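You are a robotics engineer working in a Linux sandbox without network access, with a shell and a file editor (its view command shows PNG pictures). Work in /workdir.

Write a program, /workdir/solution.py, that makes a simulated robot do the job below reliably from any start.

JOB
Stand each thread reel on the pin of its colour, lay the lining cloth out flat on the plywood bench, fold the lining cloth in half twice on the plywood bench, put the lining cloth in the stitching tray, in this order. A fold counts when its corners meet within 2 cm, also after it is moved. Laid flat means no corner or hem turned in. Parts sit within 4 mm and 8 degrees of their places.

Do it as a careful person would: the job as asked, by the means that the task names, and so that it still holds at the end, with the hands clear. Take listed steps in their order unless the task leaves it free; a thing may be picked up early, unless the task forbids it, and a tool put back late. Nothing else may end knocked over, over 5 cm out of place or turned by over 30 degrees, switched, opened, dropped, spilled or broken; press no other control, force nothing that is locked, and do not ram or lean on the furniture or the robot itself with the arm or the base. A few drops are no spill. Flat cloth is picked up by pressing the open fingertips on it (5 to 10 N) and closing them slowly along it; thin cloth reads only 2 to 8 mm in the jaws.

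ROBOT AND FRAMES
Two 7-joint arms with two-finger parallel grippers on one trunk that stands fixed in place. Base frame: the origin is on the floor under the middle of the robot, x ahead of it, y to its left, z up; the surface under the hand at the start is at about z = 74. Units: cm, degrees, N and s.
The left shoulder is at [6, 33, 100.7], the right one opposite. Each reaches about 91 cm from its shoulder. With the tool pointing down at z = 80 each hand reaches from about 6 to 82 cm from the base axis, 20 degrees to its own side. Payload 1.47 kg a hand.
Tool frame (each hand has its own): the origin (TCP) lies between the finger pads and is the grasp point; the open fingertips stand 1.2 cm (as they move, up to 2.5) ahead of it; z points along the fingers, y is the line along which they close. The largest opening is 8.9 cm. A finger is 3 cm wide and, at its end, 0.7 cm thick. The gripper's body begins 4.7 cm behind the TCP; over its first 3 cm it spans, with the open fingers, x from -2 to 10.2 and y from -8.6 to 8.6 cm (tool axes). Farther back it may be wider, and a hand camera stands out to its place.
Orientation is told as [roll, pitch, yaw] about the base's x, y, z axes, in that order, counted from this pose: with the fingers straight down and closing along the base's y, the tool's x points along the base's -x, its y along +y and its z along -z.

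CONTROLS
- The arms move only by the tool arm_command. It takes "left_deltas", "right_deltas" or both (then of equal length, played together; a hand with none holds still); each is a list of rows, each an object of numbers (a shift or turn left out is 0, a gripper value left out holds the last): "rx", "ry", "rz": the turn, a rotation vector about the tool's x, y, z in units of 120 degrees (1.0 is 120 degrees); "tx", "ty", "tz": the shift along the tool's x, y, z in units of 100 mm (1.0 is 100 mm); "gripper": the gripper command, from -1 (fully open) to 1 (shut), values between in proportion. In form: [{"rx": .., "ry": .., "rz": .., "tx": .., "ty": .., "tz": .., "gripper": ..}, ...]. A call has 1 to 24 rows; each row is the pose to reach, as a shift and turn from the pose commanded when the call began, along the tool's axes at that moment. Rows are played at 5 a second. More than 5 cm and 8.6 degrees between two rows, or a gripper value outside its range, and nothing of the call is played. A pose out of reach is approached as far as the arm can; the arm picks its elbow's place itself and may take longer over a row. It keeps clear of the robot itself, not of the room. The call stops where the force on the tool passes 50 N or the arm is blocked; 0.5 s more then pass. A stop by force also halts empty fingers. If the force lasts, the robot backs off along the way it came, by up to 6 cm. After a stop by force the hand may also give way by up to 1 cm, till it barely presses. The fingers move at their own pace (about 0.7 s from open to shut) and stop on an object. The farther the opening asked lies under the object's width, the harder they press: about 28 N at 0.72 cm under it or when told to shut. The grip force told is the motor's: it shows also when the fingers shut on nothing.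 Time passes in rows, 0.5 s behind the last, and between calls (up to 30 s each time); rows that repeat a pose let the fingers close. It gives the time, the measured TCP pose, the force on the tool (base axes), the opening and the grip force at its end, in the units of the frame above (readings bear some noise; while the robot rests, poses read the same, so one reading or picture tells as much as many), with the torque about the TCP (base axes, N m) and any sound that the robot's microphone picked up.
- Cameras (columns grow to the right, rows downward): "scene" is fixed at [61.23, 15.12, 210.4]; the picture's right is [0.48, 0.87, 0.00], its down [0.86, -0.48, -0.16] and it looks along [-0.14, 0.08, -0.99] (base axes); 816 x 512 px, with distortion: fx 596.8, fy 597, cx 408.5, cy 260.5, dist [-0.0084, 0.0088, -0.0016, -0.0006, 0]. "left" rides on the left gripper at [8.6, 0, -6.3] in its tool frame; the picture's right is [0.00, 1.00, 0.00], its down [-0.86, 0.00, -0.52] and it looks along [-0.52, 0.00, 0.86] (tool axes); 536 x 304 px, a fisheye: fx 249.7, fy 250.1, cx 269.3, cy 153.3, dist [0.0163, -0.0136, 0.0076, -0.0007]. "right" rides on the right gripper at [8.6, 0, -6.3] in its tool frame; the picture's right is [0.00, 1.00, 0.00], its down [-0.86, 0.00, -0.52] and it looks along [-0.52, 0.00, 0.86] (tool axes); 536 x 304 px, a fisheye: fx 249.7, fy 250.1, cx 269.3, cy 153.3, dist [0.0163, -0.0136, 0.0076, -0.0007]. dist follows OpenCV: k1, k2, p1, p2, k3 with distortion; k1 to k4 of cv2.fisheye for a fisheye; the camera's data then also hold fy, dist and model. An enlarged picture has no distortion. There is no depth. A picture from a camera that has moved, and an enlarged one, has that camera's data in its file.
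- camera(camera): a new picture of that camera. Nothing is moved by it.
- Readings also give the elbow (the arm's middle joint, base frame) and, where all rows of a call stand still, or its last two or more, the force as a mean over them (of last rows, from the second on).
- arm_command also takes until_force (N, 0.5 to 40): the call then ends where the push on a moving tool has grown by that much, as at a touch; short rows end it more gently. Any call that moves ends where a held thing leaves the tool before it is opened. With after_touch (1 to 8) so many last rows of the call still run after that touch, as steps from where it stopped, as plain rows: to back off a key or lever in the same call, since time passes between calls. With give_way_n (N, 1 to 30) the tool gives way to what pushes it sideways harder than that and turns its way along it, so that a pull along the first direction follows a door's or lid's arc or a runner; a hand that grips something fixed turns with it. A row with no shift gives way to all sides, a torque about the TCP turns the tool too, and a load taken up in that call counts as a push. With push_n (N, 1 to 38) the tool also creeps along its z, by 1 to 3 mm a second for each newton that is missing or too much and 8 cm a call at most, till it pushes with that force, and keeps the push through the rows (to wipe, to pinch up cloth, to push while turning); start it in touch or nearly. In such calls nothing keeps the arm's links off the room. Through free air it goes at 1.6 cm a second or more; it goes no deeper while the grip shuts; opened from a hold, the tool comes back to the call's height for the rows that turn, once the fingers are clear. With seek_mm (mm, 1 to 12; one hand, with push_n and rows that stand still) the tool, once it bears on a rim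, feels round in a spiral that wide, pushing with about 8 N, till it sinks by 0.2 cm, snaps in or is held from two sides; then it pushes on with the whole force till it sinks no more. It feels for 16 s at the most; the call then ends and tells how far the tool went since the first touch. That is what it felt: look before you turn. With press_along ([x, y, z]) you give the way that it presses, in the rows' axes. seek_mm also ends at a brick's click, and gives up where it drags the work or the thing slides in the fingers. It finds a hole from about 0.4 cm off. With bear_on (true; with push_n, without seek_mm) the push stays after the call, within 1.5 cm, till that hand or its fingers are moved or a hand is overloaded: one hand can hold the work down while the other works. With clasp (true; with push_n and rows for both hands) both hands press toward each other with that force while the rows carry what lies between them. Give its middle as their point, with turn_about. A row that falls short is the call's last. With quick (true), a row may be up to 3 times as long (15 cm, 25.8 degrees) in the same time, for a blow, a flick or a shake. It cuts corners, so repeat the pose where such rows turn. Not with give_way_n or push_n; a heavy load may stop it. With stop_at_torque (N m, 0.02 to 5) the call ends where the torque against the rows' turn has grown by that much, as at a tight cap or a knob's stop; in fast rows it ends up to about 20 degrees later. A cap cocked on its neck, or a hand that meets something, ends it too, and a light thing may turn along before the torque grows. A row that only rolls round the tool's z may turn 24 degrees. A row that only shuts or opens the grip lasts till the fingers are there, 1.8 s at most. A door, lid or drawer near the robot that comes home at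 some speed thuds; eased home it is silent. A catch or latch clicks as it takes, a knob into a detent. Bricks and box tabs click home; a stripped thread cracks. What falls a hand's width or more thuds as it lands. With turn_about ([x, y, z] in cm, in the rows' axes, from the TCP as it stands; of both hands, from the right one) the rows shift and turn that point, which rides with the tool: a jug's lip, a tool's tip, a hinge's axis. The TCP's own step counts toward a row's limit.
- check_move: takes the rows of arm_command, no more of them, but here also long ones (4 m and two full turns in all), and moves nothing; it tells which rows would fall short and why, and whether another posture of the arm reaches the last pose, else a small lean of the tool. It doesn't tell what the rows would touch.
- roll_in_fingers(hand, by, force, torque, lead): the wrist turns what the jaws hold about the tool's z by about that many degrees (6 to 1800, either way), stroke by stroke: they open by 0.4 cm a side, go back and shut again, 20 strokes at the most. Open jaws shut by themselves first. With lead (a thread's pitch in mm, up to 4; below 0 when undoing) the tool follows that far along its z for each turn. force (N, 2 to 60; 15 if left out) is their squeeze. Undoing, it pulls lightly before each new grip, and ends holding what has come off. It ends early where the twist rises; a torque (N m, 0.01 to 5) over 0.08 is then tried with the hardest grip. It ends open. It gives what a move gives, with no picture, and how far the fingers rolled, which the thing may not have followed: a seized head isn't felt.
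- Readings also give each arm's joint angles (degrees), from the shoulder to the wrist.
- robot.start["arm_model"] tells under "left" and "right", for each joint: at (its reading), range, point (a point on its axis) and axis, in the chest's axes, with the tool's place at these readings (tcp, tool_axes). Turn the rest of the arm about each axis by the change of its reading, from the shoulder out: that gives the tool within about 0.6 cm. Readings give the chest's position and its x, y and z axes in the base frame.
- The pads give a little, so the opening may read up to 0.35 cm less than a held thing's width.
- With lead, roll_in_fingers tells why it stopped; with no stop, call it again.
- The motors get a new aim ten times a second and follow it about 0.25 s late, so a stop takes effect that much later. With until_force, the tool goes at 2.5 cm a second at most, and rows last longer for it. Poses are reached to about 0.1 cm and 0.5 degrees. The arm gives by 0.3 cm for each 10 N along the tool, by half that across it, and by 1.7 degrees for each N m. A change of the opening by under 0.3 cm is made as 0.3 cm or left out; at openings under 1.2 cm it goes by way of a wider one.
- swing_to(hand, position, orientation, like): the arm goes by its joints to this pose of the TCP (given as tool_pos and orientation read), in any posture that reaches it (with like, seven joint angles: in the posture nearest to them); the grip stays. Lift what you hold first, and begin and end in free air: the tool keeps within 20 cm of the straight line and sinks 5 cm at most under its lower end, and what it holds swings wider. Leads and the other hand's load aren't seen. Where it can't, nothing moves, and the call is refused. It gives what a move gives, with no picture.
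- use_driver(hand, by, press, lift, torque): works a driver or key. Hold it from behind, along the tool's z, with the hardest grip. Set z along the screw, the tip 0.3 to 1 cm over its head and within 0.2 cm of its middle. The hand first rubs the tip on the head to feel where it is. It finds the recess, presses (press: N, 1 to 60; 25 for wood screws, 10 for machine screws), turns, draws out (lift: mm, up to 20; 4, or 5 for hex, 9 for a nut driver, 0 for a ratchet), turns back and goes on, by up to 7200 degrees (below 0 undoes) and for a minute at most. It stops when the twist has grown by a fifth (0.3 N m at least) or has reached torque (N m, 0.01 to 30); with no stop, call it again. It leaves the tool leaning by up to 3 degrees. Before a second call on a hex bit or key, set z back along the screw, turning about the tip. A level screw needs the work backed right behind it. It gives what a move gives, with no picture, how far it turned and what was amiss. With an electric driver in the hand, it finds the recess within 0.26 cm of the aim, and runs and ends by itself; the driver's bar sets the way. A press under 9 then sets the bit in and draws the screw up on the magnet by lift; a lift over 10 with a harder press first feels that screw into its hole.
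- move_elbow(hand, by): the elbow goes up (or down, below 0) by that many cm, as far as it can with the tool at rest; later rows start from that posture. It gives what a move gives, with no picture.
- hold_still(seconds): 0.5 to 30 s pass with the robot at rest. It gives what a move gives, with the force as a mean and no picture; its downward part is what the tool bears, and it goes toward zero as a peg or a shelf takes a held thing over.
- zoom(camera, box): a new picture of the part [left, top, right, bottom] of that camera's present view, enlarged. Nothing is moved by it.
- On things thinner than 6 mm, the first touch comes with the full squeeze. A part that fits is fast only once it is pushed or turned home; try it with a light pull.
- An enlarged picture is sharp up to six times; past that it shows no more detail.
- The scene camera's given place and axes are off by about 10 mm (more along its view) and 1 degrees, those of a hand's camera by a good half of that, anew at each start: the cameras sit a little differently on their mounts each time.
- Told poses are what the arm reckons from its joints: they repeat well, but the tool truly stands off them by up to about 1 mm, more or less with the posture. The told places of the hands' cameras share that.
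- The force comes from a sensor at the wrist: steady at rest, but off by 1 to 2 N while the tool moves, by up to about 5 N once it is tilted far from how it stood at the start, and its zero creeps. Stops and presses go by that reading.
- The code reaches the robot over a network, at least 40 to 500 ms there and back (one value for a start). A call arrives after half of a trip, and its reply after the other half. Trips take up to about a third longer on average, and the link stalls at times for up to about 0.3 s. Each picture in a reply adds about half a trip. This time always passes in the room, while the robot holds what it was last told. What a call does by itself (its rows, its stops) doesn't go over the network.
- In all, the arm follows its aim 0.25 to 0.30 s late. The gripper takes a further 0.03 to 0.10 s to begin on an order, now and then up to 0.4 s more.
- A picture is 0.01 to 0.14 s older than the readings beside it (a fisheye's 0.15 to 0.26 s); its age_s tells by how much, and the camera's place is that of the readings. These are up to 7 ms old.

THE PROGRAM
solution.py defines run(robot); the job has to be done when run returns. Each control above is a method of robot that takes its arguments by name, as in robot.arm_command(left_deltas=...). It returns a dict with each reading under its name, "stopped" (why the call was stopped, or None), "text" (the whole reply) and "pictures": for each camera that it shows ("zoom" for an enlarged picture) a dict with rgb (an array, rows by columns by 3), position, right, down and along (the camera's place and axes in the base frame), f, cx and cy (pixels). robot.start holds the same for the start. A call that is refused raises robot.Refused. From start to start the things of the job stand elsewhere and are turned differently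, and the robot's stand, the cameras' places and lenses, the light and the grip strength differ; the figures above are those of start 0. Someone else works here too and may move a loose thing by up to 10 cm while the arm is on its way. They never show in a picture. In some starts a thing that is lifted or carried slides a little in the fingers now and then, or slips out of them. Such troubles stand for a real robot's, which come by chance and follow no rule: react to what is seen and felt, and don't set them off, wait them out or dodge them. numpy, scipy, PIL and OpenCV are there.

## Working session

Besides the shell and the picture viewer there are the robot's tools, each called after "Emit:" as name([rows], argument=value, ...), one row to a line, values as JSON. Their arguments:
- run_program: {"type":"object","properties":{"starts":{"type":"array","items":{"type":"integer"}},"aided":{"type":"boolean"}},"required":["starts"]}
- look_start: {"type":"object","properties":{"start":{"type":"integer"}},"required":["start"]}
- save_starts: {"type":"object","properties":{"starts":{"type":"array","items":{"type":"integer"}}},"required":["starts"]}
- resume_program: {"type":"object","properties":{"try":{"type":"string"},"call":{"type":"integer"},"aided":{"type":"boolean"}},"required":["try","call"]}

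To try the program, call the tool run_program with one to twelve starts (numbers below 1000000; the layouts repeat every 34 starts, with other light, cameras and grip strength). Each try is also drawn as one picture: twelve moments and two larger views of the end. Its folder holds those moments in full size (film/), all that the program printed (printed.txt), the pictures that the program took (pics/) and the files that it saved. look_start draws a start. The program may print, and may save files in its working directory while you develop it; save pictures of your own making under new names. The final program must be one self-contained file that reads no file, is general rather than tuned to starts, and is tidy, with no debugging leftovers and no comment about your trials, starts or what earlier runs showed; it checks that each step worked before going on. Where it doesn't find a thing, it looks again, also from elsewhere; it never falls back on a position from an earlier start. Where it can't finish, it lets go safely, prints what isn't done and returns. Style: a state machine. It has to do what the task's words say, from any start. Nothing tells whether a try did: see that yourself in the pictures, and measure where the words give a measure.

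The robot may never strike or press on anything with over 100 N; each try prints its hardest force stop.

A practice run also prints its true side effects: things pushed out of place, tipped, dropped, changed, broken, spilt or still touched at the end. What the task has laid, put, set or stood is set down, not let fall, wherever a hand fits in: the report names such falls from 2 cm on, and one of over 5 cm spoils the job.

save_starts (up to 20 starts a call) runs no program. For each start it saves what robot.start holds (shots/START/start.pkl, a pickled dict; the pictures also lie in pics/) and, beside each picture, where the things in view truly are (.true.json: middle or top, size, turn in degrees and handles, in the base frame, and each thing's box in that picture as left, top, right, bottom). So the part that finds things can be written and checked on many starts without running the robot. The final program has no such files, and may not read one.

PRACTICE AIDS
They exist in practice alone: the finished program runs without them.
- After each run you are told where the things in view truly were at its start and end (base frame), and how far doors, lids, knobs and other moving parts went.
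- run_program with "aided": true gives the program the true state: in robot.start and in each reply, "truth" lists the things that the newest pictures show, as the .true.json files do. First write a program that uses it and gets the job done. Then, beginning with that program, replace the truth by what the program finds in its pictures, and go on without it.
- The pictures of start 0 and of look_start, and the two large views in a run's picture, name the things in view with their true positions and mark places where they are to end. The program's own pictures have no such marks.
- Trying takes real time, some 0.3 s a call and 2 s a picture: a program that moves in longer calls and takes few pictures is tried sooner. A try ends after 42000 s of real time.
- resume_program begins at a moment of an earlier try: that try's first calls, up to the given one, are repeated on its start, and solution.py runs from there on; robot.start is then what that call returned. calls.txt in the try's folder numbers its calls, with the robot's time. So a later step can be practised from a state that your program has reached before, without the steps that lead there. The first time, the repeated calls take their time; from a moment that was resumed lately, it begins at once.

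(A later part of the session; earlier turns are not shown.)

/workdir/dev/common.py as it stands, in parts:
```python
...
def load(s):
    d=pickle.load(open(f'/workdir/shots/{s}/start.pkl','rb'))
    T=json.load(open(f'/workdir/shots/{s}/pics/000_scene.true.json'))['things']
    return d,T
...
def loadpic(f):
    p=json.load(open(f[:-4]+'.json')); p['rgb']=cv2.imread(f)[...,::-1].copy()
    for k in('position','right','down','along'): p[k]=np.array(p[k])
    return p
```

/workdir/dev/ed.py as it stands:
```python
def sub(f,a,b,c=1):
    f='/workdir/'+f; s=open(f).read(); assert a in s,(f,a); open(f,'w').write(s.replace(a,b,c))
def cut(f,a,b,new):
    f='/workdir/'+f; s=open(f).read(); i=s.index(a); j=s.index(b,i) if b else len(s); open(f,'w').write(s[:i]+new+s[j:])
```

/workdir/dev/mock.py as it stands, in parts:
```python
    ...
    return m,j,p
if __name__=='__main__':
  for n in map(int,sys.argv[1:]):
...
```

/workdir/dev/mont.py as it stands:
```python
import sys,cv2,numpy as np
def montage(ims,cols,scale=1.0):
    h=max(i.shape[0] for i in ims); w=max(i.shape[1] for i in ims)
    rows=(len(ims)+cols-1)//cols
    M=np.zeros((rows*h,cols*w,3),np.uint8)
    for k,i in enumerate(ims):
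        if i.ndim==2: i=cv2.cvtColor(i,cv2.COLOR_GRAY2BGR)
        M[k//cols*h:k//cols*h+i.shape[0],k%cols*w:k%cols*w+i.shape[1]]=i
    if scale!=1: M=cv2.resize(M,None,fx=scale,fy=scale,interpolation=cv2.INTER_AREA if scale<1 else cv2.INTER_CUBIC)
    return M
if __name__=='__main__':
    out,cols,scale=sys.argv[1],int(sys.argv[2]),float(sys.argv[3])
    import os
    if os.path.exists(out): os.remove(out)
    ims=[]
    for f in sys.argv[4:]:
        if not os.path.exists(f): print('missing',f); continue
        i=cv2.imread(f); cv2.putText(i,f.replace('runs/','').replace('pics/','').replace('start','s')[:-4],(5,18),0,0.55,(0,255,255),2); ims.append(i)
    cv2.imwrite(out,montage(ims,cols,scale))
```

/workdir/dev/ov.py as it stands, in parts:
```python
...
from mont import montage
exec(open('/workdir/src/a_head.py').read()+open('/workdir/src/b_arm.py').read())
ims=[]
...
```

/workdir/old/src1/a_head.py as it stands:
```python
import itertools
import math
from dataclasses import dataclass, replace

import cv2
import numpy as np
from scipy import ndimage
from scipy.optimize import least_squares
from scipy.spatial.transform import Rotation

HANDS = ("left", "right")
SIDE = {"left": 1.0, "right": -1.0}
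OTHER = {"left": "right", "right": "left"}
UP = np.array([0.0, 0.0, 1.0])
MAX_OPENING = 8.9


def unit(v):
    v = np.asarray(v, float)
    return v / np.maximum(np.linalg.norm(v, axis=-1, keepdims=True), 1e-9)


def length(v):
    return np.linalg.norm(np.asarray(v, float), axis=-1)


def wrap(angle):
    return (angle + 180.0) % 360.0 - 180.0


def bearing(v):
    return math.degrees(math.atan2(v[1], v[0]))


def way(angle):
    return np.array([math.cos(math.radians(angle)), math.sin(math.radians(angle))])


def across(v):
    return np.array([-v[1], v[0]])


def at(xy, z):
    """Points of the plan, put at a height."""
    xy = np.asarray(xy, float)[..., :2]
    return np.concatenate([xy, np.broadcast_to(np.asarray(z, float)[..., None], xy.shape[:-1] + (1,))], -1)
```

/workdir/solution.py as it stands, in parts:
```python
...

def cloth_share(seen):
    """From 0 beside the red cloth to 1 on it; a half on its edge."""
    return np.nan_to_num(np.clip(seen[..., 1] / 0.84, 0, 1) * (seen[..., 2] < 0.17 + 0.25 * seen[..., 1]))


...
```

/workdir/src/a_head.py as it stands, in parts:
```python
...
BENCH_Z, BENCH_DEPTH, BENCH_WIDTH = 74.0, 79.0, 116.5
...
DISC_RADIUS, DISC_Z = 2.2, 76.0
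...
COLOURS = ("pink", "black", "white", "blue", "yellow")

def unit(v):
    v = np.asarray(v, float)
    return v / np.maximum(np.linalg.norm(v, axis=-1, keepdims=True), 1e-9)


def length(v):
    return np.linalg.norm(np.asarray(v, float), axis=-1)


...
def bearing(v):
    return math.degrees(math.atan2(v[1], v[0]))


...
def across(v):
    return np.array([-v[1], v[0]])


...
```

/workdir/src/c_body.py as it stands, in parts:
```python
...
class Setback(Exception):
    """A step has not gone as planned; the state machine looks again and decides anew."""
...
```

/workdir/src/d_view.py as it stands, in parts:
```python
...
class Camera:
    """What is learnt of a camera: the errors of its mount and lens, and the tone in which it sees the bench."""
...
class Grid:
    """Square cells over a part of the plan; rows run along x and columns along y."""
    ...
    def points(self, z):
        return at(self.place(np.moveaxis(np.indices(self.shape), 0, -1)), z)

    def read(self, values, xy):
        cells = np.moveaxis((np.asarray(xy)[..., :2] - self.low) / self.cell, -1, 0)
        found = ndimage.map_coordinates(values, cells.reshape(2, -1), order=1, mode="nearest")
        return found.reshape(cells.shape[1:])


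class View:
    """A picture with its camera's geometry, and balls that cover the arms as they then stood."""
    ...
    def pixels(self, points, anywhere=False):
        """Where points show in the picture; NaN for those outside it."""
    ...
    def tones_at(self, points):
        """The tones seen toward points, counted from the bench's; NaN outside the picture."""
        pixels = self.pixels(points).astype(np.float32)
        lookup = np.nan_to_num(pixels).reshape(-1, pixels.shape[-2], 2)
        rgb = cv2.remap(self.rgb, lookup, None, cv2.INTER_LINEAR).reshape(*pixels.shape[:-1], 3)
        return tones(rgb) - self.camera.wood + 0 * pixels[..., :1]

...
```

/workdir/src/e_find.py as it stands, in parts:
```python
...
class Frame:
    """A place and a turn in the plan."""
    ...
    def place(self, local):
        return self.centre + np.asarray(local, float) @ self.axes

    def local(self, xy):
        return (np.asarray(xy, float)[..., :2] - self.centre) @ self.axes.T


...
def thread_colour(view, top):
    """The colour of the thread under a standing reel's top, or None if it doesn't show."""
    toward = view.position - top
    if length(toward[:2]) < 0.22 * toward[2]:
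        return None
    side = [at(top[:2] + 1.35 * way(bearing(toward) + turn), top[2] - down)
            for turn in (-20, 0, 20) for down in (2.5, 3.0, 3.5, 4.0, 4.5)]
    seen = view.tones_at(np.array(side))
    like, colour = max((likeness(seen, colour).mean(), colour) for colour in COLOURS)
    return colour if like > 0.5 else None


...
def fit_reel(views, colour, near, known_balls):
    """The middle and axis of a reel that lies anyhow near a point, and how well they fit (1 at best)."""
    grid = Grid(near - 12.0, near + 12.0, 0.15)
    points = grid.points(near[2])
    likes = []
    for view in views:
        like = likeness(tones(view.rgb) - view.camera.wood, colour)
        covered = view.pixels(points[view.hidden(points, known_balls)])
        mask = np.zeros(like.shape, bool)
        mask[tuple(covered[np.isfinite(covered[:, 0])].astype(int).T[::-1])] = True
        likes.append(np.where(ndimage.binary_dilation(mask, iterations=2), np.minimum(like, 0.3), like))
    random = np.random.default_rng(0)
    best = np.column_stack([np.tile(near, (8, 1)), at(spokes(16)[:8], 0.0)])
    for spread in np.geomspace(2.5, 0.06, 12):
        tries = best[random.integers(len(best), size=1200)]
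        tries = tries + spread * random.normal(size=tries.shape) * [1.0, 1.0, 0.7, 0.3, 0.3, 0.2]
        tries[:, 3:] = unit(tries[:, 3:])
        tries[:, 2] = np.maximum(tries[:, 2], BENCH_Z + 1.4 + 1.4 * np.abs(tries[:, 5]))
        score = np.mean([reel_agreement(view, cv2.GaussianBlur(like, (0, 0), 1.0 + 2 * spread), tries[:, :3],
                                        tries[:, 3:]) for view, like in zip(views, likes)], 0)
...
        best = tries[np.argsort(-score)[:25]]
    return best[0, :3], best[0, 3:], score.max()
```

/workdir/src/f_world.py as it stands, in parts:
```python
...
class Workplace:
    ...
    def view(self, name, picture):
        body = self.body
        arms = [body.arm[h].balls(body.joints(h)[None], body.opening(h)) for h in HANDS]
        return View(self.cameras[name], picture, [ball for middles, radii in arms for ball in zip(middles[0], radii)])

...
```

View /workdir/tmp/a.png

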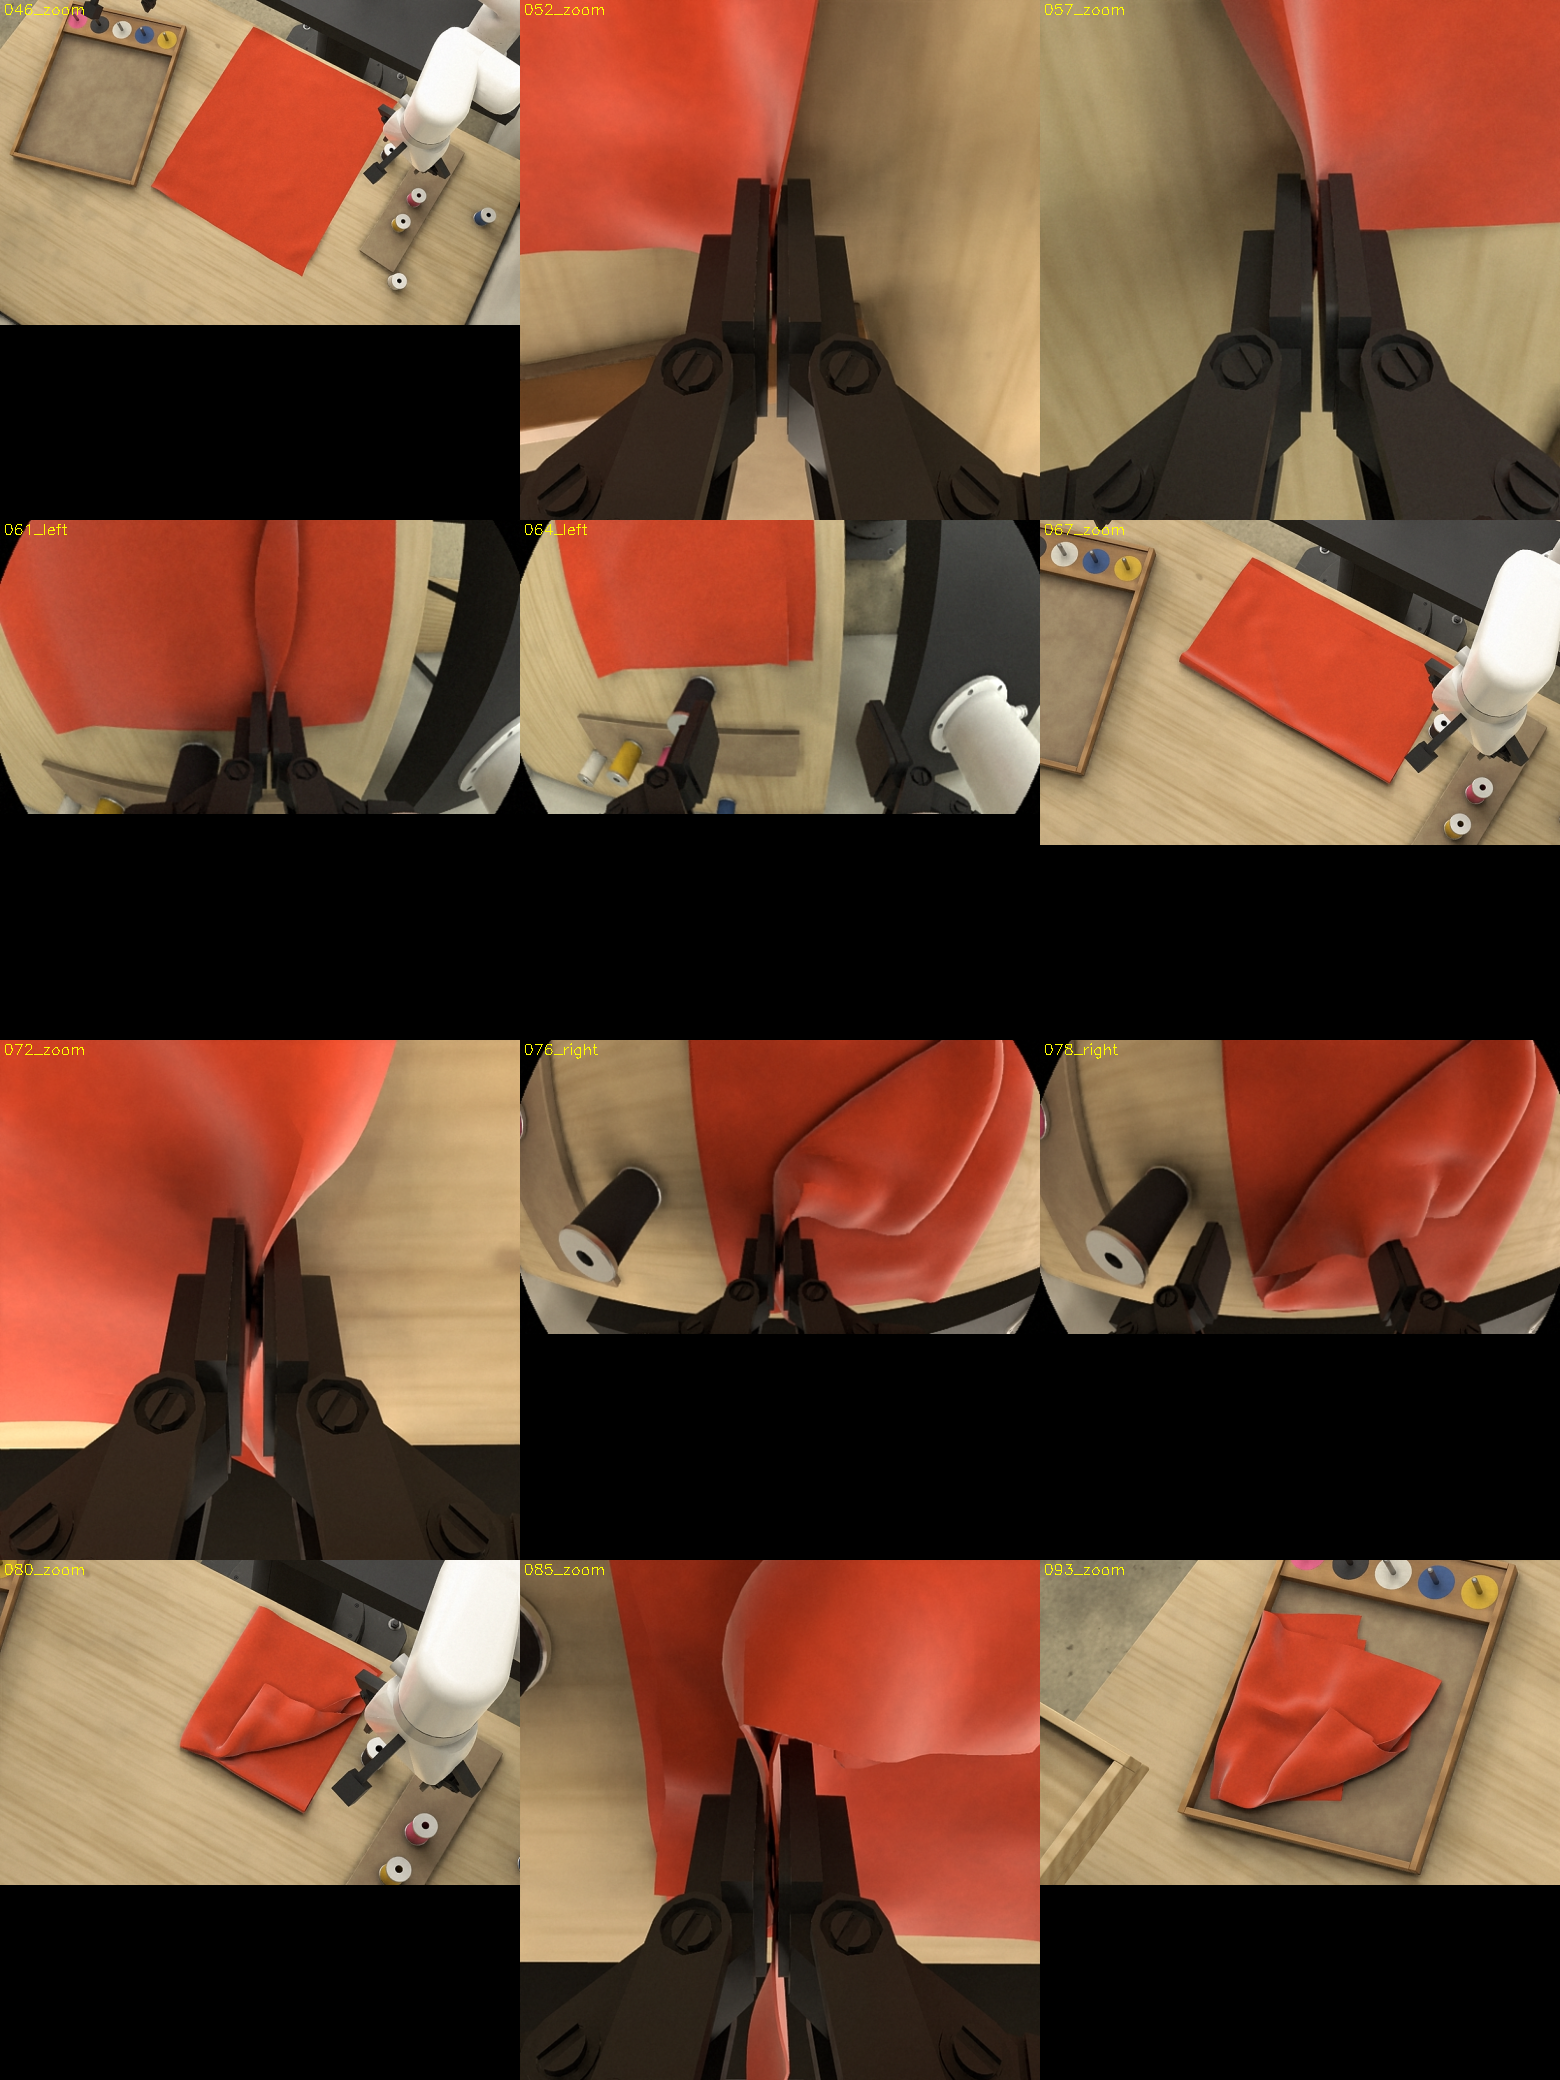

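```bash
cd /workdir; python - <<'E'
import sys; sys.path.insert(0,'dev')
from ed import *
sub('src/e_find.py',"""tries[:, 3:]) for view, like in zip(views, likes)], 0)
""","""tries[:, 3:]) for view, like in zip(views, likes)], 0)
        score = score - 0.15 * np.abs(tries[:, 5])
""")
cut('src/e_find.py','def cloth_share',None,'')
s=open('src/e_find.py').read().rstrip()+'\n'; open('src/e_find.py','w').write(s)
sub('src/a_head.py','COLOURS =','CLOTH_SIDES, CLOTH_THICKNESS = (37.1, 43.0), 0.2\nCOLOURS =')
E
cat > src/e_outline.py <<'E'


# ---------------------------------------------------------------- seeing the cloth

def cloth_share(seen):
    """From 0 beside the red cloth to 1 on it; a half on its edge."""
    return np.nan_to_num(np.clip(seen[..., 1] / 0.84, 0, 1) * (seen[..., 2] < 0.17 + 0.25 * seen[..., 1]))


def largest_patch(mask):
    labels, count = ndimage.label(ndimage.binary_opening(mask, iterations=2))
    if not count:
        return labels > 0
    patch = labels == 1 + np.bincount(labels.ravel())[1:].argmax()
    return ndimage.binary_fill_holes(ndimage.binary_dilation(patch, iterations=3, mask=mask))


def fit_line(points):
    """A point of the line through points, its way from first to last, and how far they stray from it."""
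    middle = points.mean(0)
    _, spread, axes = np.linalg.svd(points - middle, full_matrices=False)
    return middle, axes[0] * np.sign(axes[0] @ (points[-1] - points[0]) + 1e-9), spread[1] / math.sqrt(len(points))


def crossing(a, a_way, b, b_way):
    return a + a_way * ((b - a) @ across(b_way)) / (a_way @ across(b_way) + 1e-9)


@dataclass
class Tip:
    """A point of the cloth's outline that juts out. ways: along the outline, ahead and back.
    quality: from 0 to 1, how much it looks like a free corner of the cloth."""
    index: int
    point: np.ndarray
    ways: tuple
    quality: float


class Outline:
    """The cloth as a view shows it in the plan. rim: points around it, anticlockwise, STEP apart."""

    STEP = 0.25

    def __init__(self, view, low, high, z=BENCH_Z + CLOTH_THICKNESS):
        self.grid = Grid(low, high, 0.125)
        seen = cv2.GaussianBlur(np.nan_to_num(view.tones_at(self.grid.points(z))), (0, 0), 0.8)
        self.mask = largest_patch(cloth_share(seen) > 0.5)
        self.area = self.mask.sum() * self.grid.cell ** 2
        if self.area < 60.0:
            raise Setback("the lining cloth is not to be seen")
        contours, _ = cv2.findContours(self.mask.astype(np.uint8), cv2.RETR_EXTERNAL, cv2.CHAIN_APPROX_NONE)
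        rim = ndimage.gaussian_filter1d(self.grid.place(max(contours, key=len)[:, 0, ::-1]), 1.0, axis=0, mode="wrap")
        run = np.concatenate([[0.0], np.cumsum(length(np.diff(rim, axis=0)))])
        self.rim = np.column_stack([np.interp(np.arange(0.0, run[-1], self.STEP), run, line) for line in rim.T])
        self.depth = ndimage.distance_transform_edt(self.mask) * self.grid.cell
        lightness = seen[..., 0]
        self.creases = np.abs(cv2.GaussianBlur(lightness, (0, 0), 1.0) - cv2.GaussianBlur(lightness, (0, 0), 3.0))

    def stretch(self, index, start, end):
        """The rim's points between two distances along it from a point."""
        steps = np.linspace(start, end, round(abs(end - start) / self.STEP) + 1) / self.STEP
        return self.rim[(index + np.round(steps).astype(int)) % len(self.rim)]

    @cached_property
    def tips(self):
        ahead, back = unit(np.roll(self.rim, -8, 0) - self.rim), unit(self.rim - np.roll(self.rim, 8, 0))
        turn = np.degrees(np.arctan2((across(back.T).T * ahead).sum(1), (back * ahead).sum(1)))
        return [self.tip(k) for k in np.flatnonzero((turn > 30) & (turn == ndimage.maximum_filter1d(turn, 21, mode="wrap")))]

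    def tip(self, index):
        (a, ahead, a_stray), (b, back, b_stray) = (fit_line(self.stretch(index, 0.75 * s, 5.0 * s)) for s in (1, -1))
        point = self.rim[index]
        angle = (bearing(back) - bearing(ahead)) % 360
        blunt = length(crossing(a, ahead, b, back) - point)
        inside = point + Grid((0.0, 0.0), (6.0, 6.0), 0.25).points(0.0)[..., :2] @ np.array([ahead, back])
        inside = inside[self.grid.read(self.depth, inside) > 0.9]
        creased = np.mean(self.grid.read(self.creases, inside) > 0.02) if len(inside) else 1.0
        quality = (np.interp(angle, (15, 50, 78, 100, 125, 160), (0.5, 0.8, 1.0, 1.0, 0.3, 0.1))
                   * np.interp(blunt, (0.4, 1.2), (1.0, 0.5))
                   * np.interp(a_stray + b_stray, (0.08, 0.3), (1.0, 0.6))
                   * np.interp(creased, (0.02, 0.3), (1.0, 0.6)))
        self.features = getattr(self, "features", []) + [(angle, blunt, a_stray + b_stray, creased)]
        return Tip(index, point, (ahead, back), float(quality))

    @cached_property
    def corners(self):
        """Those of the four-sided figure that fits the rim, anticlockwise."""
        corners = cv2.boxPoints(cv2.minAreaRect(self.rim.astype(np.float32))).astype(float)
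        for tolerance in (3.0, 1.0):
            sides = []
            for a, b in zip(corners, np.roll(corners, -1, 0)):
                along, off = Frame(a, bearing(b - a)).local(self.rim).T
                near = (np.abs(off) < tolerance) & (along > tolerance) & (along < length(b - a) - tolerance)
                sides.append(fit_line(self.rim[near])[:2] if near.sum() > 20 else (a, unit(b - a)))
            corners = np.array([crossing(*sides[k - 1], *sides[k]) for k in range(4)])
        return corners

    @property
    def sides(self):
        return length(np.roll(self.corners, -1, 0) - self.corners)

    @property
    def unevenness(self):
        """How far the rim and its four-sided figure are apart at the most."""
        figure = self.corners.astype(np.float32)
        return max(max(abs(cv2.pointPolygonTest(figure, tuple(point), True)) for point in self.rim[::2]),
                   length(self.rim[:, None] - self.corners).min(0).max())
E
cat > dev/tips.py <<'E'
from lib import *
def draw(v,o,label='',truth=None,size=64,S=5.0,marks=()):
    c=(o.rim.min(0)+o.rim.max(0))/2; g=Grid(c-size/2,c+size/2,1/S)
    im=cv2.remap(v.rgb,np.nan_to_num(v.pixels(g.points(74.2))).astype(np.float32),None,cv2.INTER_AREA)[::-1,::-1,::-1].copy()
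    px=lambda p:tuple(int(x) for x in (np.array(g.shape)-1-(np.array(p)[:2]-g.low)*S)[::-1])
    for t in o.tips:
        cv2.circle(im,px(t.point),2,(255,0,0),-1); cv2.putText(im,f'{t.quality*100:.0f}',px(t.point-2.5*unit(t.ways[0]+t.ways[1])+[-.8,1.6]),0,.42,(120,0,0),1,cv2.LINE_AA)
    for p in truth if truth is not None else []: cv2.circle(im,px(p),5,(0,255,0),1)
    for p in marks: cv2.drawMarker(im,px(p),(255,255,255),cv2.MARKER_CROSS,8,1)
    cv2.putText(im,label,(3,13),0,.45,(0,0,0),3); cv2.putText(im,label,(3,13),0,.45,(0,255,255),1); return im
if __name__=='__main__':
    ims=[]
    for r in sorted(glob.glob('/workdir/runs/006*')):
        cam=Camera('scene',loadpic(r+'/pics/000_scene.png'))
        for f in [f for f in sorted(glob.glob(r+'/pics/*zoom.png')) if json.load(open(f[:-4]+'.json'))['position'][2]>150][:2]:
            v=View(cam,loadpic(f)); t0=time.process_time(); o=Outline(v,(15,-40),(85,45)); ims.append(draw(v,o,r[23:]+' '+os.path.basename(f)[:3]))
            if o.area>1400: print(f,o.area,o.sides,o.unevenness,o.corners,np.array(o.features),time.process_time()-t0,v.size)
    cv2.imwrite('/workdir/tmp/a.png',montage(ims,6))
E
cd dev; python tips.py
```

```text
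/workdir/runs/006_start192/pics/045_zoom.png 1468.328125 [33.62 43.53 36.83 39.91] 1.7167837329491031 [[ 24.51  19.05]
 [ 23.77 -14.56]
 [ 67.3  -14.49]
 [ 64.3   22.22]] [[ 87.94   0.11   0.06   0.  ]
 [ 89.08   0.34   0.08   0.  ]
 [ 92.85   0.18   0.07   0.  ]
 [247.47   1.01   0.35   1.  ]
 [168.74  10.78   0.5    0.77]] 0.2176722630000003 [816 510]
/workdir/runs/006_start77/pics/046_zoom.png 1614.28125 [43.18 36.87 43.71 37.27] 2.825747028537085 [[ 22.91 -13.27]
 [ 66.08 -13.63]
 [ 66.9   23.23]
 [ 23.2   24.  ]] [[92.76  0.21  0.08  0.01]
 [92.65  0.16  0.1   0.01]
 [93.49  0.06  0.09  0.02]
 [26.72  2.99  0.31  0.02]] 0.13284613499999942 [816 510]
```

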